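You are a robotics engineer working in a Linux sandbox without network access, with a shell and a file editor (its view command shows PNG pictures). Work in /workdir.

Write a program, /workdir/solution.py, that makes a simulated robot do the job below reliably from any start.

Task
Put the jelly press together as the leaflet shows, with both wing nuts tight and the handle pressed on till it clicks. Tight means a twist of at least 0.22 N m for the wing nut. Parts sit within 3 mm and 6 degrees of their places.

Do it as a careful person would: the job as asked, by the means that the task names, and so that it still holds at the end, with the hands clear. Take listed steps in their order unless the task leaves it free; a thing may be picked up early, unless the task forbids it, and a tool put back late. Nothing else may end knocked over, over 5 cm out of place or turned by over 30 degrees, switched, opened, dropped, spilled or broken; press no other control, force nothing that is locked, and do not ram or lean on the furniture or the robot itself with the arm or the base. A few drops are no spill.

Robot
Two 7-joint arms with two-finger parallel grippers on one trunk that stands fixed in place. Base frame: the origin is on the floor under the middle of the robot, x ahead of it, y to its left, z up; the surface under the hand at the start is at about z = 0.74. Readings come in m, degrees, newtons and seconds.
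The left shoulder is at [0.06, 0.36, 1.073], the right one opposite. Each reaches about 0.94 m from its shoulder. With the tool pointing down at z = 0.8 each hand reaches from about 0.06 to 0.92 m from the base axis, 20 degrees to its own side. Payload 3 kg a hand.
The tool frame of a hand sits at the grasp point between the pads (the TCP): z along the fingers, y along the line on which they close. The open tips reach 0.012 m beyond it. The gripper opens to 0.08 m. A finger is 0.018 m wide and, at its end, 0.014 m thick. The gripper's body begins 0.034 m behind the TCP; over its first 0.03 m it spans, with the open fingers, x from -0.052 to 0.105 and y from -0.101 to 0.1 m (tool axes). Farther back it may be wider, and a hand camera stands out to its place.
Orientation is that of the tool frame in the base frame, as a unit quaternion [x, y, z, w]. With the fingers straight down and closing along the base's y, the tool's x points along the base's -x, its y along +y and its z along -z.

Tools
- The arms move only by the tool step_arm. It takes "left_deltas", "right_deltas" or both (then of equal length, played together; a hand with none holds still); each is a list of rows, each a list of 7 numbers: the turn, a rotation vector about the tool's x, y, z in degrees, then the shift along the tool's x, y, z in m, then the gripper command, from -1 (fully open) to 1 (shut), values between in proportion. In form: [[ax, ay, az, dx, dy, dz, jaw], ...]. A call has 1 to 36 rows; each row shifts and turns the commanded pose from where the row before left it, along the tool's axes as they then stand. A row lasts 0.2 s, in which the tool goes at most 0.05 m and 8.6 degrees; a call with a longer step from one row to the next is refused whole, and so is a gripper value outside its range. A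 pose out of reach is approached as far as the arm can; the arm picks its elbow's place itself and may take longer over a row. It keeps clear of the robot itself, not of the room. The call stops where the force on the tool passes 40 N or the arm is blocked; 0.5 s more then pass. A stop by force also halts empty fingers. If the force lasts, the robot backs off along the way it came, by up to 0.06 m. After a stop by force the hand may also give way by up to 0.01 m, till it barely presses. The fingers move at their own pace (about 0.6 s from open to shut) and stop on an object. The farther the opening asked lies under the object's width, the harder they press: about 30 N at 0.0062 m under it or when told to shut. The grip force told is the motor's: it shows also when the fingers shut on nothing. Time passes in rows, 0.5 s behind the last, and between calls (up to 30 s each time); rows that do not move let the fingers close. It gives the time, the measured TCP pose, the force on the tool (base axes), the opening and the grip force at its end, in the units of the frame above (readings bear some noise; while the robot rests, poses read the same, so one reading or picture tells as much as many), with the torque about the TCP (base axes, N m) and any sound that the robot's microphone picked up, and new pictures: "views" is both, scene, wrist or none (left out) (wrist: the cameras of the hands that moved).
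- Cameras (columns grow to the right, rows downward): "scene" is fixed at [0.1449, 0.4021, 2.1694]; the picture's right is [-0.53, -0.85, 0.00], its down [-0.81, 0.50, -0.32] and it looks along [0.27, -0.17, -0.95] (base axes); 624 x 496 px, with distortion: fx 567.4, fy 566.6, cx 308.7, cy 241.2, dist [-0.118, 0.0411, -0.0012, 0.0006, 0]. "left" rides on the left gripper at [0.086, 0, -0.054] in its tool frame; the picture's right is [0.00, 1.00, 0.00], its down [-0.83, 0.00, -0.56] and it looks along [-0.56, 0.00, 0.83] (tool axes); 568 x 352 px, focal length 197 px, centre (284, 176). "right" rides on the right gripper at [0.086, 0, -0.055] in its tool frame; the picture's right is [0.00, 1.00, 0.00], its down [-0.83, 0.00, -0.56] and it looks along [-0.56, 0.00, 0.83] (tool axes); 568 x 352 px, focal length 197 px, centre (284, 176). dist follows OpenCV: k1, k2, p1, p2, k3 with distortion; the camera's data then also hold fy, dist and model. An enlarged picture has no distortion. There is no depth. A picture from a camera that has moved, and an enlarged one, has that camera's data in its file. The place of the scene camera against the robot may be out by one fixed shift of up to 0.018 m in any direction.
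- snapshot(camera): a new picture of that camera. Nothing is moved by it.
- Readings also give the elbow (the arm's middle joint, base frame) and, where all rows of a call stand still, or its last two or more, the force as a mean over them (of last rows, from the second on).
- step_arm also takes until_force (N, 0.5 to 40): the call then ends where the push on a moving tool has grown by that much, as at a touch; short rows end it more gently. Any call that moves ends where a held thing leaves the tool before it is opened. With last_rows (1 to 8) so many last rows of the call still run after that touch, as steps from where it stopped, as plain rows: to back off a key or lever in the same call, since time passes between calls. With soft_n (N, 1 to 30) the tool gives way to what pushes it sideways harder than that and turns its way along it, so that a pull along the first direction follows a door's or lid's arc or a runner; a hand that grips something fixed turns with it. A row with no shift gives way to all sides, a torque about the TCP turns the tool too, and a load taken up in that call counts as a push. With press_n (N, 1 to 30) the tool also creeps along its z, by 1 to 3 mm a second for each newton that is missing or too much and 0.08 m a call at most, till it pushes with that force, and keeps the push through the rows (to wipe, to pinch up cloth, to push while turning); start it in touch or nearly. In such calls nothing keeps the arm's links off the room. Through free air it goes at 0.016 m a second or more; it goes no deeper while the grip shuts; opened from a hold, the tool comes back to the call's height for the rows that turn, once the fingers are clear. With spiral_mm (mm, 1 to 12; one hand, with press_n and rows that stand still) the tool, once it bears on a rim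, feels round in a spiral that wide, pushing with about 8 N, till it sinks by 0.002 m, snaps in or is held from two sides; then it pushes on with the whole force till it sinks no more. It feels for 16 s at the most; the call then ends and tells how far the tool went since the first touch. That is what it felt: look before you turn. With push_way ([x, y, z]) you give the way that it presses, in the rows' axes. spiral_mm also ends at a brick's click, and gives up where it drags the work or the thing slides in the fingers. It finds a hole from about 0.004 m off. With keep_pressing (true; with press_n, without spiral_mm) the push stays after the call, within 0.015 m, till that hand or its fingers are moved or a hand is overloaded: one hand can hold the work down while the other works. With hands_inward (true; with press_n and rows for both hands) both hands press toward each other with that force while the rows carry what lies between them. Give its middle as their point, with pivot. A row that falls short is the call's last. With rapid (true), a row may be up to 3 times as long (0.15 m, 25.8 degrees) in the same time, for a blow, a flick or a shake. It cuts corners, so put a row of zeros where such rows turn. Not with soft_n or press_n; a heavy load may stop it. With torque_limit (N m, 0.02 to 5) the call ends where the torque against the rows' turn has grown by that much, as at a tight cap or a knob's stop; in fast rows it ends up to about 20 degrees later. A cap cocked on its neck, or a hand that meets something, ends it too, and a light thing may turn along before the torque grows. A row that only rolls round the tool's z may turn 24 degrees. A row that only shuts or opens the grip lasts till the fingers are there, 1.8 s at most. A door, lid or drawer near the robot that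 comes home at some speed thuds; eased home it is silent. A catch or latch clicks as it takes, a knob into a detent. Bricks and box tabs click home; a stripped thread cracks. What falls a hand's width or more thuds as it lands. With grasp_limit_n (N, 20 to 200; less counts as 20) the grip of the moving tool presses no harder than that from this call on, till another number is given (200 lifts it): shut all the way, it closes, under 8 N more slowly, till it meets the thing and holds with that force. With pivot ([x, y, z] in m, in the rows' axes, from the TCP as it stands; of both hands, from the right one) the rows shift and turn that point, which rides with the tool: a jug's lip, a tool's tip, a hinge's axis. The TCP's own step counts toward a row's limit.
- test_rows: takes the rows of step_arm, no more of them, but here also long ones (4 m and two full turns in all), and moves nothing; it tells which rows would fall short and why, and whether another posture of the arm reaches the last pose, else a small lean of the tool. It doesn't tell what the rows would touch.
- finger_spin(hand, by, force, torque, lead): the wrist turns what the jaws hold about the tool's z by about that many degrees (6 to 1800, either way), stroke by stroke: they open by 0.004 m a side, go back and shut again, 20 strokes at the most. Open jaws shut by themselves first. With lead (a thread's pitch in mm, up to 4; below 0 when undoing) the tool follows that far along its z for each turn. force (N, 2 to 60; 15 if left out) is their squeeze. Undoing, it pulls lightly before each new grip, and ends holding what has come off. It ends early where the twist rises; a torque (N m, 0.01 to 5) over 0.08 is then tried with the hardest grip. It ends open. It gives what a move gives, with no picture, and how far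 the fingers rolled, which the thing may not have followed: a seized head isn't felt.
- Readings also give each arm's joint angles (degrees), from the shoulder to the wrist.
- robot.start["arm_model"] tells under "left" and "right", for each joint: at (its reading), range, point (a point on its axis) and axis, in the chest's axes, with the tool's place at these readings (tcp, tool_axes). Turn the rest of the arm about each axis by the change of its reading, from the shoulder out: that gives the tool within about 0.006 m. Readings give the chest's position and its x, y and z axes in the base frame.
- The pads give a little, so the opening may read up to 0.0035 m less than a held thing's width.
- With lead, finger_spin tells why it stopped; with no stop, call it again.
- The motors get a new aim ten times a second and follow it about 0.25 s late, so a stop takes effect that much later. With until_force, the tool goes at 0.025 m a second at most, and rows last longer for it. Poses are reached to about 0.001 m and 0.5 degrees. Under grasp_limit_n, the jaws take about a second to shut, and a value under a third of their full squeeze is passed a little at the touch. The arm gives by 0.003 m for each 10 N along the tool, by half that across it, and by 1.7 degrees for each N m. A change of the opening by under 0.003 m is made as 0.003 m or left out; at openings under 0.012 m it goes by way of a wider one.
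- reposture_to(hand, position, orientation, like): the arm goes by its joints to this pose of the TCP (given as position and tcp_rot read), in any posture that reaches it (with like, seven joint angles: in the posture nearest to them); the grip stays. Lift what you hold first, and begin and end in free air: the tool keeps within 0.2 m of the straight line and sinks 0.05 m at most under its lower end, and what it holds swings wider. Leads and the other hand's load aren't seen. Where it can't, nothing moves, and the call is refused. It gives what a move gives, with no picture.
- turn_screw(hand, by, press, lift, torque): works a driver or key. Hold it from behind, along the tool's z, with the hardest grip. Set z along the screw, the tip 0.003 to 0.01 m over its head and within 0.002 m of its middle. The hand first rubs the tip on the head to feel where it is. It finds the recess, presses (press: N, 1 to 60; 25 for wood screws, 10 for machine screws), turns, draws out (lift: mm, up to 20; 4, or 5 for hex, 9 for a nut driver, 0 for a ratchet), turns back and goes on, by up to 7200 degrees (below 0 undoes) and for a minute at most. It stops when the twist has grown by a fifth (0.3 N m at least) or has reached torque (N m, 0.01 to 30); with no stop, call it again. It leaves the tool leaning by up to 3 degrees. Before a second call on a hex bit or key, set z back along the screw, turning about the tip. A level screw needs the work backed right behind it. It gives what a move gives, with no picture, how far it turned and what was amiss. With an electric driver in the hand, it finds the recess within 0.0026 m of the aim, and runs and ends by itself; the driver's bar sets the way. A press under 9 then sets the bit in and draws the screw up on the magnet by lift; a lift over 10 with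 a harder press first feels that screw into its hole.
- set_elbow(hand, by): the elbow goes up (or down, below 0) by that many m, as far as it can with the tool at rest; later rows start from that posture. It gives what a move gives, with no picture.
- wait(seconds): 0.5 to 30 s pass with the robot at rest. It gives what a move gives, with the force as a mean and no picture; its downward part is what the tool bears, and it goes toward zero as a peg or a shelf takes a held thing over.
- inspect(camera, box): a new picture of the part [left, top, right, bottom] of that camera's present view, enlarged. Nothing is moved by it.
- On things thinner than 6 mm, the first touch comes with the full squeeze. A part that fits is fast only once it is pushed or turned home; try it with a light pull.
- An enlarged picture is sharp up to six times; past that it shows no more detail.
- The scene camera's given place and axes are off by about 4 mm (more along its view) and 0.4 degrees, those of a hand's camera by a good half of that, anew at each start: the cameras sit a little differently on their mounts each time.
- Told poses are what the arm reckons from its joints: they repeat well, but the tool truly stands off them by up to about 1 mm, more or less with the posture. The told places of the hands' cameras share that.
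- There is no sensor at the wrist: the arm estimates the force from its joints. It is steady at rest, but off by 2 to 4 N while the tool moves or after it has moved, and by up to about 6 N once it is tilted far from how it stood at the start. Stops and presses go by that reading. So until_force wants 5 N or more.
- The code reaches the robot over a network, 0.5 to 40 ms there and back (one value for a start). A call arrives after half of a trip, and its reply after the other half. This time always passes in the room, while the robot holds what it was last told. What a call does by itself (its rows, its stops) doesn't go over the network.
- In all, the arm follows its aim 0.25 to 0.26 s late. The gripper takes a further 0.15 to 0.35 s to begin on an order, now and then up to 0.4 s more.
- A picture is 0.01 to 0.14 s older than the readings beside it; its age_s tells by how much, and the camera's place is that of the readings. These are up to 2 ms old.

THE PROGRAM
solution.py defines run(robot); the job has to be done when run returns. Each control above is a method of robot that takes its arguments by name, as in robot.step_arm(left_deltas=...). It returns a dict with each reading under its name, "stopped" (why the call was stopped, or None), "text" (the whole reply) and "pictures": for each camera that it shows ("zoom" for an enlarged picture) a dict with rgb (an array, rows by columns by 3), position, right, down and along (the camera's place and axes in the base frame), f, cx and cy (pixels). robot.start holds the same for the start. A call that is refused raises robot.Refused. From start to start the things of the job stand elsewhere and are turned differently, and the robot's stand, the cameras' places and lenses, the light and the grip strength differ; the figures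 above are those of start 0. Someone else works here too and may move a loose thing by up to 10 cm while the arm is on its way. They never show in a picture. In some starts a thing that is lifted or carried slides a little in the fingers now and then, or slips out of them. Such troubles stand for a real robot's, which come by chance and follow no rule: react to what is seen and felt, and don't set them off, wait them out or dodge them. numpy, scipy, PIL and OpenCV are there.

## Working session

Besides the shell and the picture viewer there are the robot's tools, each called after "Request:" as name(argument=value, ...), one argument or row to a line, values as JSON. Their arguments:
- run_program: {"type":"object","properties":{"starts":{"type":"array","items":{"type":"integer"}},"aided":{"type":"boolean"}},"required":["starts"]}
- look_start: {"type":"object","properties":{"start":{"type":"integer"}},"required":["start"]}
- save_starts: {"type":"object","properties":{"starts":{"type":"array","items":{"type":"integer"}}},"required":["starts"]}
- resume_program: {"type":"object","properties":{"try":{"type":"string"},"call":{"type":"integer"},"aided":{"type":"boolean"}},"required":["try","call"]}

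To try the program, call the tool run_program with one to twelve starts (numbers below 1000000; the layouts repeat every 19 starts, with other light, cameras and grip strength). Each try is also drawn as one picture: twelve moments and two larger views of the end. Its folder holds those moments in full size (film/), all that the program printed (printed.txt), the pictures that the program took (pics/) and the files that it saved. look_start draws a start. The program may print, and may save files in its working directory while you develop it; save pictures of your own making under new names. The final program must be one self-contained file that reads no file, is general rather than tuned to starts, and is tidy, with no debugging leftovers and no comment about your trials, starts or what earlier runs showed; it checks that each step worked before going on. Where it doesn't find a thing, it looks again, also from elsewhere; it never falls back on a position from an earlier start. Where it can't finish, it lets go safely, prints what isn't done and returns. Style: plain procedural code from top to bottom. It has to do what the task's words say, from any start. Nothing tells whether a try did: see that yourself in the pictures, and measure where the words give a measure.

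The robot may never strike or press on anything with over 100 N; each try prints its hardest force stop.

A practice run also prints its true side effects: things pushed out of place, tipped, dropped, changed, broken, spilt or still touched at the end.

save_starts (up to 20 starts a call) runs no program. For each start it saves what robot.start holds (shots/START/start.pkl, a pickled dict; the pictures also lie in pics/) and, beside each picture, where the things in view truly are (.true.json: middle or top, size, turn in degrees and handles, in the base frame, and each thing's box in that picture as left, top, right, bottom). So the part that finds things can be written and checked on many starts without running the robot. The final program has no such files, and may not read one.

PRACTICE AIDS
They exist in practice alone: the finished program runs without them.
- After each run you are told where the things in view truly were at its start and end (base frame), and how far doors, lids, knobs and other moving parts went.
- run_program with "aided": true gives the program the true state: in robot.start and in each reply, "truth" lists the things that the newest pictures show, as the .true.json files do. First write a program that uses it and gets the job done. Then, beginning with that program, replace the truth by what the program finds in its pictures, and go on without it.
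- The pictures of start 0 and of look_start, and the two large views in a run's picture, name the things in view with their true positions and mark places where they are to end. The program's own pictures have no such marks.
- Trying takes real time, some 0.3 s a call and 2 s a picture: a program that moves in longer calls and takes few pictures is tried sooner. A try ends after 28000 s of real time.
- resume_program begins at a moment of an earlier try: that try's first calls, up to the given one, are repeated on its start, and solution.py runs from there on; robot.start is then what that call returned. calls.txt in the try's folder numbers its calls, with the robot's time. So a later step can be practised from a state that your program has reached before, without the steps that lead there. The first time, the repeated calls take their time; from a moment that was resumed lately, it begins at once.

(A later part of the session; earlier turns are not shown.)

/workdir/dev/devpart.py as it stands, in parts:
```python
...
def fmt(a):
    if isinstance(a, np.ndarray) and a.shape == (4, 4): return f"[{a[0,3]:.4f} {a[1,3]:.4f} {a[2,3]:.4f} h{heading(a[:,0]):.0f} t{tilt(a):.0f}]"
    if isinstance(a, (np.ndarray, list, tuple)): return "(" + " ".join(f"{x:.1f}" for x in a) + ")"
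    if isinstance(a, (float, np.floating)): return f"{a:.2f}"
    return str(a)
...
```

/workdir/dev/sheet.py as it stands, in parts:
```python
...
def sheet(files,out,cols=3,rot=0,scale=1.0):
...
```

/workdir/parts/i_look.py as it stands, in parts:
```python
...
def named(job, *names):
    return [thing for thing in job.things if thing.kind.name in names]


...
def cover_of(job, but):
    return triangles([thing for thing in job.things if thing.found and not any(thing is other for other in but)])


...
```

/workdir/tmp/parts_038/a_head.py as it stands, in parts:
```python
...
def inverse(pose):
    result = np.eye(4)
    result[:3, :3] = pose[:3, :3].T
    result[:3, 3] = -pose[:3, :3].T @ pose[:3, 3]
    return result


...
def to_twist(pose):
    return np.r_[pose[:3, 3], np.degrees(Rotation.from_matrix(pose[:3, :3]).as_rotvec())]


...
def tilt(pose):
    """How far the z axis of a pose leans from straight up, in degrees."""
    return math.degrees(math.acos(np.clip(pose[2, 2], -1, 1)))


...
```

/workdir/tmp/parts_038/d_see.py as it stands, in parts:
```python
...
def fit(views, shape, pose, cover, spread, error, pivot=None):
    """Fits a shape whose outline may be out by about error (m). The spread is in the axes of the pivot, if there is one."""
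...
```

```bash
cd /workdir; for s in 15 8 1 17; do echo "=== $s"; awk '/DROP stave/{f=1} /PLAN hoop/{f=0} f' runs/039_start$s/log.txt | grep -E "DROP|TRUTH|hunt|SETBACK|PLAN.*False|FAILED|gripped.* 0.00|again|wide" | cut -c1-170 | head -48; done
```

```text
=== 15
 123 DROP stave early [0.5242 -0.3872 0.8992 h-167 t165]
 127 TRUTH {'name': 'oak stave', 'centre': [0.532, -0.386, 0.795], 'yaw': 13.0, 'tilt': 9, 'foot_top_z': [0.747, 0.843]}
 127 SETBACK the stave slipped out of the fingers
 149 hunt stave 19.32 0.92 [0.5268 -0.3863 0.7584 h13 t9] 145 147 149
 195   again 1.10 0.45 (-12.6 -91.5 -5.8 -9.5 122.9 122.2)
 196   wide 1.11 0.73 [0.5301 -0.4836 0.7545 h-176 t90]
 196 SETBACK the stave isn't where it was
 218 hunt stave 16.50 0.87 [0.5264 -0.3863 0.7571 h-167 t0] 214 216 218
 285 DROP stave early [0.4259 -0.2195 0.9508 h103 t179]
 289 TRUTH {'name': 'oak stave', 'centre': [0.408, -0.161, 0.764], 'yaw': 17.0, 'tilt': 103, 'foot_top_z': [0.739, 0.789]}
 289 TRUTH {'name': 'oak stave', 'centre': [0.584, 0.068, 0.856], 'yaw': 50.0, 'tilt': 0, 'foot_top_z': [0.809, 0.904]}
 289 TRUTH {'name': 'oak stave', 'centre': [0.601, 0.036, 0.856], 'yaw': -175.0, 'tilt': 0, 'foot_top_z': [0.809, 0.904]}
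 289 TRUTH {'name': 'oak stave', 'centre': [0.507, 0.027, 0.856], 'yaw': 5.0, 'tilt': 0, 'foot_top_z': [0.809, 0.904]}
 289 TRUTH {'name': 'oak stave', 'centre': [0.518, 0.062, 0.856], 'yaw': 141.0, 'tilt': 0, 'foot_top_z': [0.809, 0.904]}
 289 SETBACK the stave slipped out of the fingers
 310 hunt stave 19.82 0.95 [0.4187 -0.1934 0.7712 h-163 t103] 306 308 310
 342 DROP stave early [0.4812 -0.2066 0.9276 h102 t180]
 346 TRUTH {'name': 'oak stave', 'centre': [0.408, -0.161, 0.764], 'yaw': 17.0, 'tilt': 103, 'foot_top_z': [0.739, 0.789]}
 346 TRUTH {'name': 'oak stave', 'centre': [0.584, 0.068, 0.856], 'yaw': 50.0, 'tilt': 0, 'foot_top_z': [0.809, 0.904]}
 346 TRUTH {'name': 'oak stave', 'centre': [0.601, 0.036, 0.856], 'yaw': -174.0, 'tilt': 0, 'foot_top_z': [0.809, 0.904]}
 346 TRUTH {'name': 'oak stave', 'centre': [0.507, 0.027, 0.856], 'yaw': 6.0, 'tilt': 0, 'foot_top_z': [0.809, 0.904]}
 346 TRUTH {'name': 'oak stave', 'centre': [0.481, -0.193, 0.797], 'yaw': 13.0, 'tilt': 18, 'foot_top_z': [0.748, 0.847]}
 346 TRUTH {'name': 'oak stave', 'centre': [0.524, -0.005, 0.856], 'yaw': 51.0, 'tilt': 0, 'foot_top_z': [0.809, 0.904]}
 346 TRUTH {'name': 'oak stave', 'centre': [0.518, 0.062, 0.856], 'yaw': 141.0, 'tilt': 0, 'foot_top_z': [0.809, 0.904]}
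 346 SETBACK the stave slipped out of the fingers
 367 hunt stave 18.39 0.92 [0.4190 -0.1933 0.7710 h-163 t103] 363 365 367
 373 hunt stave 8.61 0.53 [0.3573 -0.2011 0.7465 h-84 t90] 369 371 373
 379 hunt stave 16.34 0.90 [0.4839 -0.2030 0.7615 h13 t18] 375 377 379
 407 SETBACK the stave slipped out of the fingers
 429 hunt stave 6.43 0.44 [0.3538 -0.1959 0.7465 h148 t90] 425 427 429
 436 hunt stave 15.38 0.91 [0.4964 -0.2671 0.7602 h-168 t15] 432 434 436
 442 hunt stave 17.72 0.92 [0.4190 -0.1931 0.7709 h-163 t103] 438 440 442
 464 PLAN stave 17.76 right 8.00 3.27 False [0.3963 -0.1213 0.7651 h-72 t122]
 476 SETBACK the fingers missed the stave
 498 hunt stave 17.81 0.91 [0.4190 -0.1930 0.7709 h-162 t103] 494 496 498
 498 PLAN stave 20.53 right 8.00 2.56 False [0.3963 -0.1211 0.7652 h-72 t137]
 507 SETBACK the fingers missed the stave
 529 hunt stave 18.44 0.92 [0.4191 -0.1932 0.7696 h-162 t102] 525 527 529
 529 PLAN stave 23.46 right 8.00 2.56 False [0.3955 -0.1216 0.7653 h-70 t138]
 538 SETBACK the fingers missed the stave
 560 hunt stave 18.10 0.93 [0.4192 -0.1934 0.7703 h-161 t102] 556 558 560
 560 PLAN stave 26.48 right 8.00 2.56 False [0.3947 -0.1221 0.7652 h-70 t138]
 569 SETBACK the fingers missed the stave
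 591 hunt stave 17.70 0.92 [0.4188 -0.1936 0.7711 h-161 t103] 587 589 591
 591 PLAN stave 26.71 left 8.00 2.14 False [0.3943 -0.1225 0.7642 h109 t178]
 598   again 1.30 0.79 (1.8 0.6 -0.7 0.0 -0.2 0.1)
 614 PLAN stave 15.02 right 8.00 2.14 False [0.4270 0.3185 0.7634 h-150 t165]
 627 SETBACK the fingers missed the stave
=== 8
 118 DROP stave late [0.5751 -0.1210 1.0456 h141 t162]
 122 TRUTH {'name': 'oak stave', 'centre': [0.54, -0.098, 0.747], 'yaw': 144.0, 'tilt': 90, 'foot_top_z': [0.74, 0.754]}
 122 SETBACK the stave slipped out of the fingers
 142 hunt stave 25.54 0.98 [0.5769 -0.0910 0.7464 h22 t90] 138 140 142
 248 DROP stave early [0.4554 -0.1920 0.9618 h-91 t165]
 252 TRUTH {'name': 'oak stave', 'centre': [0.459, -0.249, 0.772], 'yaw': 4.0, 'tilt': 90, 'foot_top_z': [0.758, 0.787]}
 252 TRUTH {'name': 'oak stave', 'centre': [0.491, 0.093, 0.856], 'yaw': -31.0, 'tilt': 0, 'foot_top_z': [0.809, 0.904]}
 252 TRUTH {'name': 'oak stave', 'centre': [0.52, 0.115, 0.856], 'yaw': 104.0, 'tilt': 0, 'foot_top_z': [0.809, 0.904]}
 252 TRUTH {'name': 'oak stave', 'centre': [0.507, 0.029, 0.856], 'yaw': -121.0, 'tilt': 0, 'foot_top_z': [0.809, 0.904]}
 252 TRUTH {'name': 'oak stave', 'centre': [0.543, 0.024, 0.856], 'yaw': 104.0, 'tilt': 0, 'foot_top_z': [0.809, 0.904]}
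 252 TRUTH {'name': 'oak stave', 'centre': [0.54, -0.098, 0.747], 'yaw': 144.0, 'tilt': 90, 'foot_top_z': [0.74, 0.754]}
 252 SETBACK the stave slipped out of the fingers
 274 hunt stave 25.45 0.97 [0.5768 -0.0911 0.7466 h114 t90] 270 272 274
 283 hunt stave 7.00 0.44 [0.3656 0.0591 0.7643 h-178 t97] 279 281 283
 292 hunt stave 18.06 0.84 [0.4577 -0.2125 0.7714 h3 t90] 288 290 292
 301 DROP stave early [0.4557 -0.3793 0.8783 h89 t180]
 305 TRUTH {'name': 'oak stave', 'centre': [0.459, -0.249, 0.772], 'yaw': 4.0, 'tilt': 90, 'foot_top_z': [0.758, 0.787]}
 305 TRUTH {'name': 'oak stave', 'centre': [0.491, 0.093, 0.856], 'yaw': -31.0, 'tilt': 0, 'foot_top_z': [0.809, 0.904]}
 305 TRUTH {'name': 'oak stave', 'centre': [0.52, 0.115, 0.856], 'yaw': 104.0, 'tilt': 0, 'foot_top_z': [0.809, 0.904]}
 305 TRUTH {'name': 'oak stave', 'centre': [0.507, 0.029, 0.856], 'yaw': -121.0, 'tilt': 0, 'foot_top_z': [0.809, 0.904]}
 305 TRUTH {'name': 'oak stave', 'centre': [0.543, 0.024, 0.856], 'yaw': 104.0, 'tilt': 0, 'foot_top_z': [0.809, 0.904]}
 305 TRUTH {'name': 'oak stave', 'centre': [0.54, -0.098, 0.747], 'yaw': 144.0, 'tilt': 90, 'foot_top_z': [0.74, 0.754]}
 305 SETBACK the stave slipped out of the fingers
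 328 hunt stave 16.99 0.92 [0.4539 -0.3784 0.7572 h-2 t0] 324 326 328
 334 hunt stave 25.49 0.97 [0.5768 -0.0911 0.7466 h93 t90] 330 332 334
 340 hunt stave 18.02 0.86 [0.4577 -0.2127 0.7719 h4 t90] 336 338 340
 387 PLAN stave 15.13 right 8.00 2.56 False [0.4623 -0.2876 0.7818 h-86 t150]
 399 SETBACK the fingers missed the stave
 422 hunt stave 25.46 0.98 [0.5768 -0.0909 0.7467 h124 t90] 418 420 422
 428 hunt stave 17.55 0.86 [0.4581 -0.2122 0.7709 h3 t90] 424 426 428
 428 PLAN stave 15.29 right 8.00 2.56 False [0.4621 -0.2871 0.7808 h93 t150]
 438 SETBACK the fingers missed the stave
 461 hunt stave 25.77 0.97 [0.5770 -0.0910 0.7466 h113 t90] 457 459 461
 467 hunt stave 18.29 0.88 [0.4581 -0.2123 0.7718 h4 t90] 463 465 467
 467 PLAN stave 16.62 right 8.00 1.27 False [0.4633 -0.2950 0.7718 h94 t135]
 516 PLAN stave 34.74 right 58.58 5.90 False [0.5196 -0.1101 0.7540 h-110 t180]
 527 gripped stave 58.58 0.00 (0.2 0.0 0.6 0.0 0.0 -0.0)
 528 SETBACK the fingers missed the stave
 550 hunt stave 20.32 0.96 [0.5990 -0.0456 0.7466 h-39 t90] 546 548 550
 550 PLAN stave 29.72 left 29.02 8.83 False [0.5392 -0.0948 0.7570 h25 t130]
 565   load again 0.72 (-2.1 0.4 0.2 2.9 2.6 -2.0)
 565   load again 0.94 (5.1 0.1 6.3 3.3 0.6 -2.0)
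 565 PLAN stave 17.51 left 29.02 8.83 False [0.5007 -0.3186 0.9766 h179 t140]
=== 1
 214 DROP stave early [0.5435 -0.2931 0.9729 h-92 t180]
 218 TRUTH {'name': 'oak stave', 'centre': [0.688, 0.047, 0.856], 'yaw': -90.0, 'tilt': 0, 'foot_top_z': [0.809, 0.904]}
 218 TRUTH {'name': 'oak stave', 'centre': [0.722, 0.033, 0.856], 'yaw': 45.0, 'tilt': 0, 'foot_top_z': [0.809, 0.904]}
 218 TRUTH {'name': 'oak stave', 'centre': [0.721, -0.033, 0.856], 'yaw': -45.0, 'tilt': 0, 'foot_top_z': [0.809, 0.904]}
 218 TRUTH {'name': 'oak stave', 'centre': [0.688, -0.047, 0.856], 'yaw': 90.0, 'tilt': 0, 'foot_top_z': [0.809, 0.904]}
 218 TRUTH {'name': 'oak stave', 'centre': [0.543, -0.31, 0.797], 'yaw': -2.0, 'tilt': 21, 'foot_top_z': [0.748, 0.847]}
 218 SETBACK the stave slipped out of the fingers
 241 hunt stave 10.13 0.63 [0.5435 -0.3203 0.7509 h175 t0] 237 239 241
 247 hunt stave 8.04 0.54 [0.5386 -0.3223 0.7683 h-7 t0] 243 245 247
 300 DROP stave early [0.4802 -0.3533 0.9179 h-92 t165]
 304 TRUTH {'name': 'oak stave', 'centre': [0.688, 0.047, 0.856], 'yaw': -90.0, 'tilt': 0, 'foot_top_z': [0.809, 0.904]}
 304 TRUTH {'name': 'oak stave', 'centre': [0.722, 0.033, 0.856], 'yaw': 44.0, 'tilt': 0, 'foot_top_z': [0.809, 0.904]}
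 304 TRUTH {'name': 'oak stave', 'centre': [0.655, -0.033, 0.856], 'yaw': 45.0, 'tilt': 0, 'foot_top_z': [0.809, 0.904]}
 304 TRUTH {'name': 'oak stave', 'centre': [0.721, -0.033, 0.856], 'yaw': -45.0, 'tilt': 0, 'foot_top_z': [0.809, 0.904]}
 304 TRUTH {'name': 'oak stave', 'centre': [0.688, -0.046, 0.856], 'yaw': 90.0, 'tilt': 0, 'foot_top_z': [0.809, 0.904]}
 304 TRUTH {'name': 'oak stave', 'centre': [0.543, -0.309, 0.797], 'yaw': -2.0, 'tilt': 20, 'foot_top_z': [0.748, 0.847]}
 304 TRUTH {'name': 'oak stave', 'centre': [0.655, 0.034, 0.856], 'yaw': 135.0, 'tilt': 0, 'foot_top_z': [0.809, 0.904]}
 304 SETBACK the stave slipped out of the fingers
 327 hunt stave 15.91 0.86 [0.5436 -0.2962 0.7624 h-2 t20] 323 325 327
 333 hunt stave 15.92 0.84 [0.4817 -0.3536 0.7570 h179 t0] 329 331 333
 336   again 1.00 1.00 (-130.2 -54.7 12.0 69.6 1.1 0.7)
 348   load again 0.85 (-1.3 0.0 9.4 0.1 0.1 -0.1)
 358 PLAN stave 15.54 right 8.00 2.56 False [0.4118 -0.4232 0.7644 h90 t150]
 363   again 0.22 0.28 (5.1 -0.1 1.3 0.0 -3.0 -0.0)
 364   wide 0.74 0.38 [0.6532 -0.2881 0.7468 h72 t90]
 364 SETBACK the stave isn't where it was
 386 hunt stave 15.79 0.88 [0.5438 -0.2960 0.7620 h178 t20] 382 384 386
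 389   again 1.00 1.00 (129.9 53.3 10.9 2.2 -102.1 -146.6)
 389 PLAN stave 15.58 right 8.00 2.56 False [0.4113 -0.4195 0.7644 h-90 t150]
 393   again 0.45 0.34 (5.6 -0.2 -60.3 0.0 -2.4 -0.0)
 394   wide 0.75 0.47 [0.5569 -0.2685 0.7545 h155 t90]
 394 SETBACK the stave isn't where it was
 416 hunt stave 15.32 0.84 [0.5438 -0.2958 0.7622 h-2 t20] 412 414 416
 419   again 1.00 1.00 (-130.0 -55.4 11.9 69.5 1.4 1.2)
 419 PLAN stave 18.55 right 8.00 2.56 False [0.4116 -0.4223 0.7644 h-90 t150]
 423   again 0.40 0.34 (-9.0 -0.1 -31.4 0.0 8.1 -0.0)
 424   wide 0.83 0.52 [0.6104 -0.1760 0.7467 h70 t90]
 424 SETBACK the stave isn't where it was
 446 hunt stave 15.83 0.87 [0.5436 -0.2961 0.7624 h178 t20] 442 444 446
 449   again 1.00 1.00 (129.9 53.7 11.4 2.4 -102.2 -146.8)
 449 PLAN stave 18.60 right 8.00 2.56 False [0.4116 -0.4206 0.7644 h90 t150]
 453   again 0.24 0.29 (5.0 -0.1 -2.0 0.0 -2.6 -0.0)
 454   wide 0.61 0.31 [0.5770 -0.2968 0.7468 h103 t90]
 454 SETBACK the stave isn't where it was
 476 hunt stave 16.08 0.90 [0.5438 -0.2962 0.7626 h178 t20] 472 474 476
 479   again 0.37 0.28 (-11.0 3.8 1.5 -0.0 2.6 -7.0)
 480   wide 0.68 0.47 [0.4026 -0.4688 0.7469 h95 t90]
 480 SETBACK the stave isn't where it was
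=== 17
 186 DROP stave early [0.3719 -0.2428 1.0675 h91 t180]
 190 TRUTH {'name': 'oak stave', 'centre': [0.305, -0.178, 0.795], 'yaw': 0.0, 'tilt': 6, 'foot_top_z': [0.747, 0.844]}
 190 TRUTH {'name': 'oak stave', 'centre': [0.549, 0.049, 0.856], 'yaw': -89.0, 'tilt': 0, 'foot_top_z': [0.809, 0.904]}
 190 TRUTH {'name': 'oak stave', 'centre': [0.345, -0.213, 0.786], 'yaw': -29.0, 'tilt': 57, 'foot_top_z': [0.752, 0.82]}
 190 TRUTH {'name': 'oak stave', 'centre': [0.583, -0.03, 0.856], 'yaw': 136.0, 'tilt': 0, 'foot_top_z': [0.809, 0.904]}
 190 TRUTH {'name': 'oak stave', 'centre': [0.55, -0.044, 0.856], 'yaw': 91.0, 'tilt': 0, 'foot_top_z': [0.809, 0.904]}
 190 SETBACK the stave slipped out of the fingers
 210 hunt stave 20.13 0.92 [0.3654 -0.2346 0.7643 h150 t57] 206 208 210
 222 DROP stave early [0.3105 -0.2429 0.9039 h91 t180]
 226 TRUTH {'name': 'oak stave', 'centre': [0.304, -0.178, 0.795], 'yaw': 1.0, 'tilt': 7, 'foot_top_z': [0.747, 0.844]}
 226 TRUTH {'name': 'oak stave', 'centre': [0.32, -0.243, 0.797], 'yaw': 2.0, 'tilt': 12, 'foot_top_z': [0.748, 0.845]}
 226 TRUTH {'name': 'oak stave', 'centre': [0.549, 0.049, 0.856], 'yaw': -89.0, 'tilt': 0, 'foot_top_z': [0.809, 0.904]}
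 226 TRUTH {'name': 'oak stave', 'centre': [0.345, -0.213, 0.785], 'yaw': -29.0, 'tilt': 57, 'foot_top_z': [0.752, 0.819]}
 226 TRUTH {'name': 'oak stave', 'centre': [0.583, -0.03, 0.856], 'yaw': 136.0, 'tilt': 0, 'foot_top_z': [0.809, 0.904]}
 226 TRUTH {'name': 'oak stave', 'centre': [0.55, -0.044, 0.856], 'yaw': 91.0, 'tilt': 0, 'foot_top_z': [0.809, 0.904]}
 226 SETBACK the stave slipped out of the fingers
 247 hunt stave 20.36 0.95 [0.3124 -0.2405 0.7595 h-179 t12] 243 245 247
 253 hunt stave 19.81 0.89 [0.3652 -0.2344 0.7646 h151 t57] 249 251 253
 279 SETBACK the stave isn't in the rack
 301 hunt stave 10.61 0.50 [0.3122 -0.1793 0.7722 h176 t91] 297 299 301
 307 hunt stave 15.51 0.84 [0.3084 -0.1783 0.7589 h1 t9] 303 305 307
 313 hunt stave 20.48 0.89 [0.3655 -0.2350 0.7642 h151 t58] 309 311 313
 358 PLAN stave 11.84 right 29.00 1.06 False [0.3154 -0.3668 0.8399 h-179 t150]
 392 DROP stave early [0.3709 -0.1782 1.0714 h92 t180]
 396 TRUTH {'name': 'oak stave', 'centre': [0.516, 0.035, 0.856], 'yaw': -44.0, 'tilt': 0, 'foot_top_z': [0.809, 0.904]}
 396 TRUTH {'name': 'oak stave', 'centre': [0.582, 0.036, 0.856], 'yaw': -134.0, 'tilt': 0, 'foot_top_z': [0.809, 0.904]}
 396 TRUTH {'name': 'oak stave', 'centre': [0.549, 0.049, 0.856], 'yaw': -89.0, 'tilt': 0, 'foot_top_z': [0.809, 0.904]}
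 396 TRUTH {'name': 'oak stave', 'centre': [0.042, -0.329, 0.007], 'yaw': -63.0, 'tilt': 90, 'foot_top_z': [0.0, 0.014]}
 396 TRUTH {'name': 'oak stave', 'centre': [0.517, -0.031, 0.856], 'yaw': 46.0, 'tilt': 0, 'foot_top_z': [0.809, 0.904]}
 396 TRUTH {'name': 'oak stave', 'centre': [0.336, -0.21, 0.765], 'yaw': 95.0, 'tilt': 90, 'foot_top_z': [0.758, 0.772]}
 396 TRUTH {'name': 'oak stave', 'centre': [0.583, -0.03, 0.856], 'yaw': 136.0, 'tilt': 0, 'foot_top_z': [0.809, 0.904]}
 396 TRUTH {'name': 'oak stave', 'centre': [0.55, -0.044, 0.856], 'yaw': 91.0, 'tilt': 0, 'foot_top_z': [0.809, 0.904]}
 396 SETBACK the stave slipped out of the fingers
 417 hunt stave 22.77 0.90 [0.3637 -0.2321 0.7633 h167 t90] 413 415 417
 423 hunt stave 8.06 0.48 [0.2621 -0.0923 0.7563 h-0 t94] 419 421 423
 429 hunt stave 4.05 0.42 [0.2541 -0.2175 0.7469 h180 t90] 425 427 429
 429 PLAN stave 18.41 left 29.00 2.56 False [0.3099 -0.1874 0.7747 h140 t150]
 475 SETBACK no hand can bring the stave to its place
 495 hunt stave 8.13 0.49 [0.2619 -0.0928 0.7555 h-0 t93] 491 493 495
 501 hunt stave 5.11 0.51 [0.2539 -0.2084 0.7363 h-112 t96] 497 499 501
 501 SETBACK no hand can bring the stave to its place
 521 hunt stave 8.39 0.50 [0.2620 -0.0933 0.7567 h-0 t94] 517 519 521
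 527 hunt stave 5.05 0.52 [0.2538 -0.2087 0.7363 h-125 t94] 523 525 527
 527 SETBACK no hand can bring the stave to its place
 548 hunt stave 5.56 0.53 [0.2811 -0.2407 0.7250 h-1 t90] 544 546 548
 554 hunt stave 4.48 0.36 [0.2647 -0.1803 0.7528 h-9 t95] 550 552 554
 554 PLAN stave 36.49 left 55.65 5.84 False [0.3683 -0.1573 0.7572 h64 t170]
 561   again 0.33 0.00 (-0.0 3.1 -3.0 2.9 0.0 0.0)
```

```bash
cd /workdir; sed -n 1,200p dev/lib.py | cut -c1-220; cat dev/show2.py; grep -E "^ (46[4-9]|47[0-9]) " runs/039_start15/log.txt | cut -c1-200; grep -E "^ (46[4-9]|47[0-9]) " runs/039_start15/trace.txt | cut -c1-220
```

```text
import pickle,glob,os,json,time,sys
for f in sorted(glob.glob('/workdir/parts/[a-z]_*.py')): exec(compile(open(f).read(),f,'exec'))
from PIL import Image
def state_tool(st,hand): return frame(st[hand+'_position'],Rotation.from_quat(st[hand+'_tcp_rot']).as_matrix())
def load(path,hand=None,mount=np.eye(4)):
    p=pickle.load(open(path,'rb')); hand=hand or ('left' if 'left' in os.path.basename(path) else 'right')
    st=p['state']; v=make_view(p,mount,state_tool(st,hand),st[hand+'_width']); v.name=path.split('/')[-2][4:]+'/'+os.path.basename(path)[:-4]; v.truth=p.get('truth'); v.side=hand; v.tool=state_tool(st,hand)
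    return v
def draw(v,items,scale=1,cover=np.zeros((0,3,3)),text=''):
    im=cv2.resize(v.rgb,None,fx=scale,fy=scale,interpolation=cv2.INTER_CUBIC)
    for shape,pose in items:
        p=project(v,edge_points(v,shape,pose,cover,3/scale)[0])[0]
        p=np.round((p+.5)*scale-.5).astype(int); im[p[:,1],p[:,0]]=(255,0,255)
    cv2.putText(im,getattr(v,'name','')+' '+text,(3,12),0,0.4,(255,0,255)); return im
def sheet(ims,cols=3,out='/workdir/tmp/s.png'):
    h=max(i.shape[0] for i in ims);w=max(i.shape[1] for i in ims); rows=(len(ims)+cols-1)//cols; S=np.zeros((rows*h,cols*w,3),np.uint8)
    for k,im in enumerate(ims): S[k//cols*h:k//cols*h+im.shape[0],k%cols*w:k%cols*w+im.shape[1]]=im
    Image.fromarray(S).save(out)
def truths(start):
    T={}
    for c in ['scene','left','right']:
        for t in json.load(open(f'/workdir/shots/{start%19}/pics/000_{c}.true.json'))['things']: T[(t['name'],tuple(t['centre']))]=t
    return list(T.values())
def loadp(path):
    """a picture saved by the dev run, with the things as the program then believed them"""
    p=pickle.load(open(path,'rb')); st=p['state']; h=p['side']
    T=state_tool(st,h)@shift(*p.get('pivot',(0,0,0)))
    v=make_view(p,p['mount'],T,st[h+'_width']); v.name=path.split('/')[-2]+'/'+os.path.basename(path)[:-4]; v.tool=T; v.white=p['white']
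    job=SimpleNamespace(things=make_things(),arms=[])
    for t,(n,pose,found,host,seat,held) in zip(job.things,p['things']):
        t.pose,t.found,t.seat,t.held=pose,found,seat,held; t.host=named(job,host)[0] if host else None
    if v.white is not None: v.odds=colour_odds(v,v.white)
    return v,job
PAL={"table":(200,200,200),"green":(0,160,0),"grey":(90,90,140),"paper":(255,255,255),"blue":(0,0,255),"wood":(255,170,60),"black":(60,60,60),"brown":(140,60,0),"brass":(255,255,0),"red":(255,0,0)}
def oddsim(v): return sum(v.odds[k][...,None]*np.array(c) for k,c in PAL.items()).astype(np.uint8)
def loadc(path):
    S=pickle.load(open(path,'rb')); job=begin(SimpleNamespace(Refused=KeyError,start=S['start'])); job.outline=S['outline']; job.now.update(S['now'])
    for t,d in zip(job.things,S['things']): t.__dict__.update(d); t.host=None if d['host'] is None else job.things[d['host']]
    for a,d in zip(job.arms,S['arms']):
        a.__dict__.update(d)
        if a.load is not None: a.load=job.things[a.load]; a.grasp=a.grasp if hasattr(a.grasp,'pose') else a.load.kind.grasps[a.grasp or 0]
    return job
def fmt(a):
    return f"[{a[0,3]:.4f} {a[1,3]:.4f} {a[2,3]:.4f} h{heading(a[:,0]):.0f} t{tilt(a):.0f}]"
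def topview(job,text='',tools=()):
    cov=triangles([t for t in job.things if t.pose is not None]); col=np.concatenate([t.shape.colours for t in job.things if t.pose is not None])
    im=np.full((480,760,3),200,np.uint8); px=lambda p:np.stack([380-p[...,1]*500,560-p[...,0]*500],-1)
    cv2.polylines(im,[px(job.outline).astype(np.int32)],True,(0,0,0))
    for k in np.argsort(cov[...,2].max(1)): cv2.fillConvexPoly(im,np.round(px(cov[k])*16).astype(np.int32),PAL.get(col[k],(120,120,120)),cv2.LINE_8,4)
    for T in tools:
        for p in px(apply(T,BODY)).astype(int): cv2.circle(im,tuple(p.tolist()),0,(255,0,255))
    for s in(1,-1): cv2.circle(im,tuple(px(np.array([0.06,0.36*s])).astype(int).tolist()),int(0.79*500),(90,90,90))
    cv2.putText(im,text,(3,14),0,0.5,(0,0,0)); return im
def why(job,t,P=None):
    maps=height_maps(job,t); k=t.kind; P=t.pose if P is None else P
    print(k.name,fmt(P))
    for g in k.grasps:
      for tw in k.twins[:8]:
        T=(P@tw@g.pose)[None]
        if T[0,2,2]>0.1 or abs(T[0,2,1])>.45: continue
        f=headroom(maps[2],carried(T,finger_points(g.opening)))[0]; b=headroom(maps[4],carried(T,BODY))[0]
        H=T.copy(); H[0,2,3]=max(1.02,T[0,2,3]+k.fit[2]+.025) if T[0,2,3]>.81 else .92
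        ik=[]
        for arm in job.arms: q,ok=solve(arm,T); ik.append(f"{arm.side[0]}{int(ok[0])}{int(solve(arm,H,q)[1][0])}{int(arm_room(maps,arm,q)[0]>0)}")
        if f>-0.005: print(f'   w{g.width*1e3:.0f} lean {180-tilt(T[0]):.0f} cam{heading(T[0,:,0]):.0f} z{T[0,2,0]:.1f} f{f*1e3:.0f} b{b*1e3:.0f}',*ik)
def at_call(r,c):
    return loadc([x for x in sorted(glob.glob(f'/workdir/runs/{r}/c0*.pkl')) if int(x[-8:-4])<=c][-1])
def layout(s):
    job=begin(SimpleNamespace(Refused=KeyError,start=pickle.load(open(f'/workdir/shots/{s}/start.pkl','rb'))))
    job.outline,P=pickle.load(open(f'/workdir/tmp/lay{s}.pkl','rb'))
    for t,(p,f) in zip(job.things,P): t.pose,t.found=p,f
    return job
def build_up(job,n):
    for name,place in leaflet_steps(job)[:n]:
        t=[t for t in named(job,name) if t.host is not place.host][0]; t.host,t.seat=place.host,place.seat; t.pose=pose_of(place)
import sys,glob,pickle,cv2,numpy as np
from PIL import Image
# show2.py cols scale run:item ...
cols=int(sys.argv[1]); sc=float(sys.argv[2]); ims=[]
for a in sys.argv[3:]:
    if ':' in a: run,a=a.split(':'); r=glob.glob('/workdir/runs/'+run)[0]
    if a[0]=='p' or (a.isdigit() and not glob.glob(f'{r}/s{int(a):04d}_*')):
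        im=cv2.resize(pickle.load(open(f'{r}/p{int(a.lstrip("p")):04d}.pkl','rb'))['rgb'],None,fx=1.5,fy=1.5,interpolation=cv2.INTER_CUBIC); cv2.putText(im,'p'+a.lstrip('p'),(3,14),0,0.5,(255,255,0)); new=[im]
    elif a.isdigit(): new=[np.array(Image.open(glob.glob(f'{r}/s{int(a):04d}_*')[0]))]
    else: new=[np.array(Image.open(f).convert('RGB')) for f in sorted(glob.glob(f'{r}/{a}'))]
    for im in new: cv2.putText(im,r.split('/')[-1],(3,30),0,0.5,(255,255,0))
    ims+=new
ims=[cv2.resize(i,None,fx=sc,fy=sc,interpolation=cv2.INTER_AREA) for i in ims]
h=max(i.shape[0] for i in ims);w=max(i.shape[1] for i in ims); rows=(len(ims)+cols-1)//cols; S=np.zeros((rows*h,cols*w,3),np.uint8)
for k,im in enumerate(ims): S[k//cols*h:k//cols*h+im.shape[0],k%cols*w:k%cols*w+im.shape[1]]=im
Image.fromarray(S).save('/workdir/tmp/s.png')
 464   place 0.96 (0.0 -0.1 0.0 0.0 0.0 -0.4)
 464   seated 0.98 (0.1 0.0 -0.2 0.2 -0.5 -0.0)
 464 PLAN stave 17.76 right 8.00 3.27 False [0.3963 -0.1213 0.7651 h-72 t122]
 471 look_at stave 1.63 0.93 (1.4 -0.1 -1.8 -0.0 -0.5 0.1)
 474   between 0.88 (0.1 0.2 -0.1 0.2 -0.0 0.0)
 475 gripped stave 8.00 12.60 (0.4 0.2 0.0 -0.2 -0.2 -0.1)
 476 SETBACK the fingers missed the stave
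 465 t819 right 1  [0.3306 -0.6196 1.1502 h135 t180] w20.4 g0.2 F(1.1 2.4 -1.2) T[-0.24, 0.11, 0.07] q[-42, -33, -1, 139, -1, 74, 2] 
 466 t822 left swing  [0.5378 0.4164 1.0820 h115 t172] w18.2 g0.1 F(-0.6 -1.2 -0.4) T[0.2, -0.14, 0.07] q[-8, -8, 0, 125, 4, 70, -75] 
 467 t824 left swing  [0.3295 0.6199 1.1498 h-135 t180] w18.2 g0.0 F(-0.8 -0.5 -2.0) T[0.18, -0.26, 0.21] q[-42, -34, -2, 139, -1, 74, 2] 
 468 t827 right swing  [0.4500 -0.3928 1.0505 h-154 t150] w20.4 g0.0 F(-0.2 0.4 -2.6) T[0.02, 0.0, 0.01] q[5, -13, 1, 136, -21, 80, -16] 
 469 t829 right swing  [0.3964 -0.1215 0.9700 h-72 t122] w20.4 g0.1 F(0.0 -0.2 -3.3) T[0.05, -0.13, 0.12] q[52, 7, 2, 132, -43, 86, -32] 
 470 t831 right 5  [0.3958 -0.1212 0.8349 h-72 t122] w20.4 g0.0 F(-0.1 1.0 -1.8) T[0.11, -0.07, 0.17] q[53, 24, 0, 130, -45, 74, -21] 
 472 t833 right 8 {'until_force': 8} [0.3956 -0.1235 0.7998 h-73 t122] w20.4 g0.1 F(-2.7 0.5 -1.7) T[0.02, -0.17, 0.48] q[53, 30, 0, 129, -46, 72, -19] 
 473 t835 right 8 {'until_force': 8} [0.3960 -0.1234 0.7648 h-72 t123] w20.4 g0.1 F(-1.6 -0.6 -3.0) T[0.05, -0.05, 0.41] q[52, 35, 0, 127, -47, 69, -17] 
 475 t836 right 1  [0.3960 -0.1235 0.7648 h-72 t123] w12.6 g39.5 F(-1.5 -0.6 -3.0) T[0.04, -0.05, 0.37] q[52, 35, 0, 127, -47, 69, -17] 
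 476 t838 right 1  [0.3960 -0.1235 0.7648 h-72 t123] w19.6 g0.0 F(-1.6 -0.6 -2.9) T[0.04, -0.06, 0.39] q[52, 35, 0, 127, -47, 69, -17] 
 477 t839 right 5  [0.3956 -0.1236 0.8043 h-72 t123] w19.6 g0.1 F(1.3 0.8 -1.0) T[0.19, 0.18, -0.23] q[52, 29, 0, 129, -46, 72, -20] 
 478 t840 left 1  [0.3297 0.6201 1.1498 h-135 t180] w79.7 g0.1 F(-1.2 0.4 0.0) T[0.13, -0.25, 0.12] q[-42, -34, -2, 139, -1, 74, 2] 
 479 t843 right 9  [0.3962 -0.1230 0.9695 h-72 t123] w19.6 g0.0 F(-0.3 0.9 -4.3) T[-0.14, -0.03, -0.09] q[52, 7, 2, 132, -42, 86, -32] 
```

```bash
cd /workdir; grep -E "^ (38[7-9]|39[0-9]) " runs/039_start8/log.txt | cut -c1-200; echo; grep -E "^ (19[0-6]|18[0-9]) " runs/039_start15/log.txt | cut -c1-200; echo;  grep -E "^ (33[3-9]|34[0-9]|35[0-9]|36[0-4]) " runs/039_start1/log.txt | cut -c1-200
```

```text
 387   place 0.91 (-0.3 0.4 -0.4 0.0 0.0 0.1)
 387   seated 0.88 (0.1 0.1 0.8 -0.1 -0.0 -0.2)
 387 PLAN stave 15.13 right 8.00 2.56 False [0.4623 -0.2876 0.7818 h-86 t150]
 394 look_at stave 1.44 0.88 (-0.7 0.5 -0.0 -0.0 -0.0 0.0)
 397   between 0.95 (-0.1 0.2 -0.2 0.2 0.1 -0.0)
 398 gripped stave 8.00 12.40 (-0.4 0.1 0.2 -0.2 -0.1 -0.4)
 399 SETBACK the fingers missed the stave

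 180   load 0.88 (-0.0 0.0 -0.2 0.3 0.0 0.3)
 180   place 0.85 (0.8 -0.3 -0.4 -0.0 -0.0 -0.1)
 183   load 0.92 (0.0 -0.0 -0.1 -0.0 0.1 -0.0)
 183   place 0.80 (-0.1 0.2 0.6 -0.0 0.0 -0.1)
 183   place 0.80 (-0.1 0.3 0.6 -0.0 0.0 -0.1)
 183   place 0.80 (-0.1 0.2 0.6 -0.0 0.0 -0.1)
 184   above (0.5 0.6 0.1 0.1 -0.3 0.0)
 185   down (4.4 0.8 -8.0 0.2 -0.0 0.0) (0.0 0.9 0.2)
 187   load 0.93 (-0.3 -0.1 -0.0 -0.0 0.1 0.1)
 187   place 0.81 (0.1 -0.1 -0.2 -0.0 0.0 0.0)
 188   above (-0.1 0.1 0.1 0.1 0.1 0.1)
 189   down (0.0 0.1 -0.3 0.1 0.1 0.1) (-1.8 -0.3 5.1)
 192   place 0.88 (-0.1 -0.0 -0.0 -0.0 0.0 0.3)
 192   seated 0.83 (-0.1 0.2 0.4 -0.0 0.0 -0.2)
 192 PLAN stave 2.39 right 8.00 0.00 True [0.5392 -0.3840 0.8374 h103 t171]
 195 look_at stave 0.73 0.31 (-7.3 3.0 -1.4 3.1 -0.1 -19.8)
 195   again 1.10 0.45 (-12.6 -91.5 -5.8 -9.5 122.9 122.2)
 196   wide 1.11 0.73 [0.5301 -0.4836 0.7545 h-176 t90]
 196 SETBACK the stave isn't where it was

 333 hunt stave 15.92 0.84 [0.4817 -0.3536 0.7570 h179 t0] 329 331 333
 333 PLAN stave 1.38 right 8.00 0.00 True [0.5428 -0.3239 0.8374 h89 t160]
 336 look_at stave 0.44 0.33 (12.5 -7.1 2.6 -0.0 -7.6 -20.5)
 336   again 1.00 1.00 (-130.2 -54.7 12.0 69.6 1.1 0.7)
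 336 PLAN stave 2.03 right 8.00 0.00 True [0.4819 -0.3536 0.8370 h89 t180]
 339 look_at stave 1.55 0.91 (1.9 1.4 0.6 -0.0 0.1 -0.3)
 342   between 0.85 (0.2 -0.0 -0.3 0.1 -0.1 0.1)
 343 gripped stave 8.00 7.40 (0.1 -0.2 -0.3 0.2 -0.0 -0.2)
 348   load 0.71 (-0.2 0.0 5.1 0.1 0.6 -0.2)
 348   load again 0.85 (-1.3 0.0 9.4 0.1 0.1 -0.1)
 348   place 0.96 (-3.2 2.4 0.0 0.0 -0.0 -0.3)
 348 PLAN stave 0.84 right 8.00 0.00 True [0.7381 0.0002 1.0709 h-90 t180]
 350   load 0.89 (-0.0 0.1 -0.0 -0.1 0.1 0.1)
 350   place 0.94 (0.0 -0.4 -0.0 0.0 -0.0 0.0)
 353   load 0.78 (-0.1 -0.0 0.4 0.0 -0.1 -0.0)
 353   place 0.96 (0.3 -0.3 -0.2 0.0 -0.0 0.1)
 354   above (-0.4 0.9 0.7 0.1 0.1 0.1)
 355   down (-0.4 0.1 0.4 0.1 0.1 0.1) (-0.3 -0.1 3.9)
 358   place 0.95 (0.2 0.3 0.2 0.0 0.0 -0.0)
 358   seated 0.93 (0.3 0.1 0.2 -0.2 -0.3 0.0)
 358 PLAN stave 15.54 right 8.00 2.56 False [0.4118 -0.4232 0.7644 h90 t150]
 363 look_at stave 0.23 0.29 (5.1 -0.1 1.5 0.0 -3.0 -0.0)
 363   again 0.22 0.28 (5.1 -0.1 1.3 0.0 -3.0 -0.0)
 364   wide 0.74 0.38 [0.6532 -0.2881 0.7468 h72 t90]
 364 SETBACK the stave isn't where it was
```

```bash
cd /workdir; python dev/show2.py 2 0.8 039_start15:p195 147 039_start1:p336 325 p363 p479
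```

```text
(no output)
```

View /workdir/tmp/s.png

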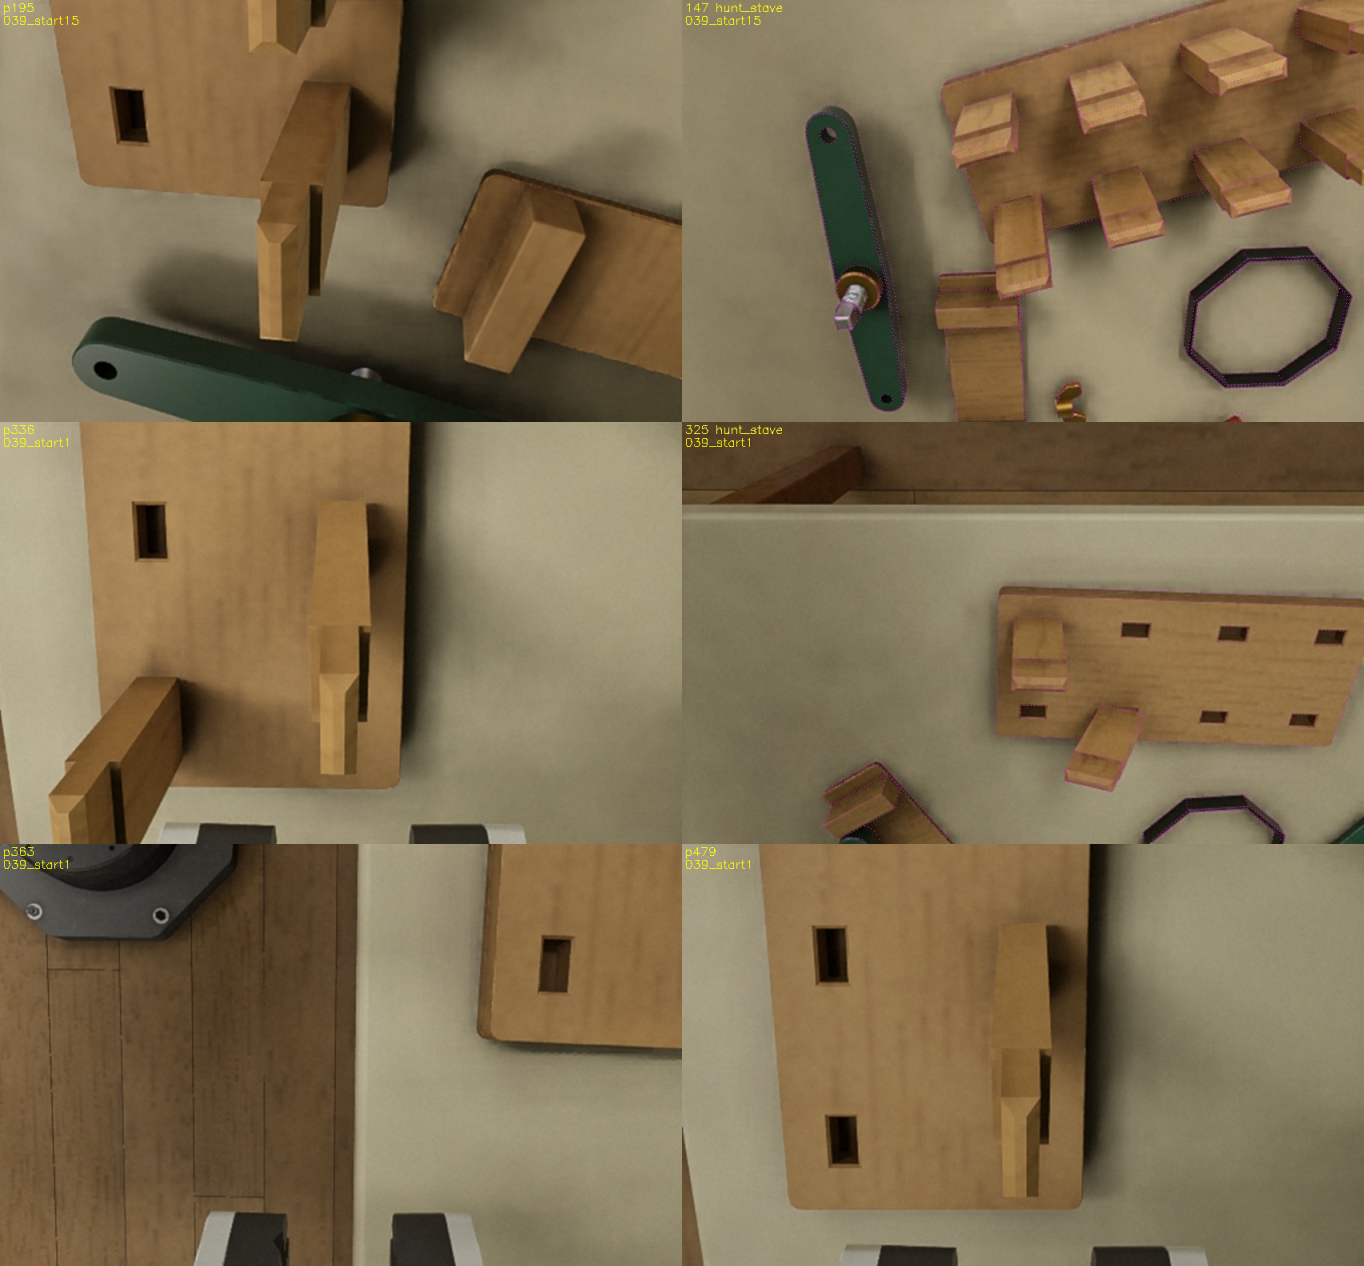

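```bash
cd /workdir/dev; cat > t44.py <<'E'
from lib import *
ims=[]
for r,c in (('039_start15',195),('039_start1',336),('039_start1',479),('039_start1',389)):
    v,job=loadp(f'/workdir/runs/{r}/p{c:04d}.pkl')
    for t in named(job,'stave'):
        if t.host is None and t.found and tilt(t.pose)>3:
            cov=cover_of(job,[t]); print(r,c,fmt(t.pose))
            ims.append(draw(v,[(t.shape,t.pose),(named(job,'rack')[0].shape,named(job,'rack')[0].pose)],1,cov))
            for e in (0.001,0.002,0.003,0.006):
                for sp in ([0.02,0.02,0.0005,.1,.1,10],[0.003,0.003,0.002,2,2,3]):
                    P,s=fit([v],t.shape,t.pose,cov,sp,e); print('  ',e,sp[0],round(s,2),np.round(to_twist(inverse(t.pose)@P)*[1e3,1e3,1e3,1,1,1],1))
            ims.append(draw(v,[(t.shape,P)],1,cov))
sheet(ims,2)
E
python t44.py
```

```text
039_start15 195 [0.5268 -0.3863 0.7584 h13 t9]
   0.001 0.02 0.26 [ 0.  -0.4 -0.1 -0.2 -0.   1. ]
   0.001 0.003 0.31 [ 2.7 -0.5  0.1 -0.3 -2.5  0.4]
   0.002 0.02 0.19 [-0.9 -1.1 -0.2 -1.3  0.1  8.3]
   0.002 0.003 0.31 [ 2.8 -0.5  0.2 -0.2 -2.5  0.4]
   0.003 0.02 0.24 [-4.  -0.2 -0.7  0.6 -0.  -4.2]
   0.003 0.003 0.33 [-2.3 -0.5 -0.4 -0.1 -3.  -3.1]
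   0.006 0.02 0.3 [ -7.2   2.9  -1.3   3.   -0.1 -19.1]
   0.006 0.003 0.85 [-0.5 -0.9 -1.  -0.3 -9.1  0. ]
039_start1 336 [0.5436 -0.2960 0.7624 h-1 t20]
   0.001 0.02 0.47 [-0.9 -0.9  0.3 -0.   1.   2.6]
   0.001 0.003 0.55 [-1.7 -1.3 -0.2 -0.   1.7  0.4]
   0.002 0.02 0.87 [-1.4 -0.9  0.3 -0.  -0.3 -0.8]
   0.002 0.003 0.86 [-1.4 -1.   0.3 -0.1 -0.3 -0.8]
   0.003 0.02 0.87 [-1.4 -0.9  0.3 -0.  -0.3 -0.8]
   0.003 0.003 0.87 [-1.4 -1.   0.3 -0.1 -0.3 -0.8]
   0.006 0.02 0.33 [ 12.5  -5.9   2.2  -0.   -7.4 -20.1]
   0.006 0.003 0.87 [-1.4 -1.   0.3 -0.1 -0.3 -0.8]
039_start1 479 [0.5438 -0.2962 0.7626 h178 t20]
   0.001 0.02 0.45 [ 1.1  0.9  0.3  0.  -1.2  3.1]
   0.001 0.003 0.53 [ 1.8  1.3 -0.3 -0.1 -1.8  0.9]
   0.002 0.02 0.89 [ 1.6  0.9  0.3 -0.   0.1 -0.2]
   0.002 0.003 0.89 [ 1.5  0.9  0.3 -0.   0.1 -0.1]
   0.003 0.02 0.89 [ 1.6  0.9  0.3 -0.   0.1 -0.2]
   0.003 0.003 0.88 [ 1.5  0.9  0.3 -0.   0.1 -0.1]
   0.006 0.02 0.3 [-12.4   5.8   2.2  -0.    7.5 -20.5]
   0.006 0.003 0.89 [ 1.5  0.9  0.3 -0.   0.1 -0.1]
039_start1 389 [0.5438 -0.2960 0.7620 h178 t20]
   0.001 0.02 0.46 [ 1.2  1.4  0.5  0.  -1.1  2.9]
   0.001 0.003 0.54 [ 2.   1.7  0.2  0.1 -1.8  0.7]
   0.002 0.02 0.86 [ 1.8  1.4  0.5  0.   0.1 -0.2]
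   0.002 0.003 0.88 [1.6 1.3 0.8 0.1 0.3 0. ]
   0.003 0.02 0.86 [ 1.8  1.4  0.5  0.   0.1 -0.2]
   0.003 0.003 0.88 [1.6 1.3 0.8 0.1 0.3 0. ]
   0.006 0.02 0.29 [-12.4   5.2   1.9  -0.1   7.3 -19.8]
   0.006 0.003 0.88 [1.6 1.3 0.8 0.1 0.3 0. ]
```

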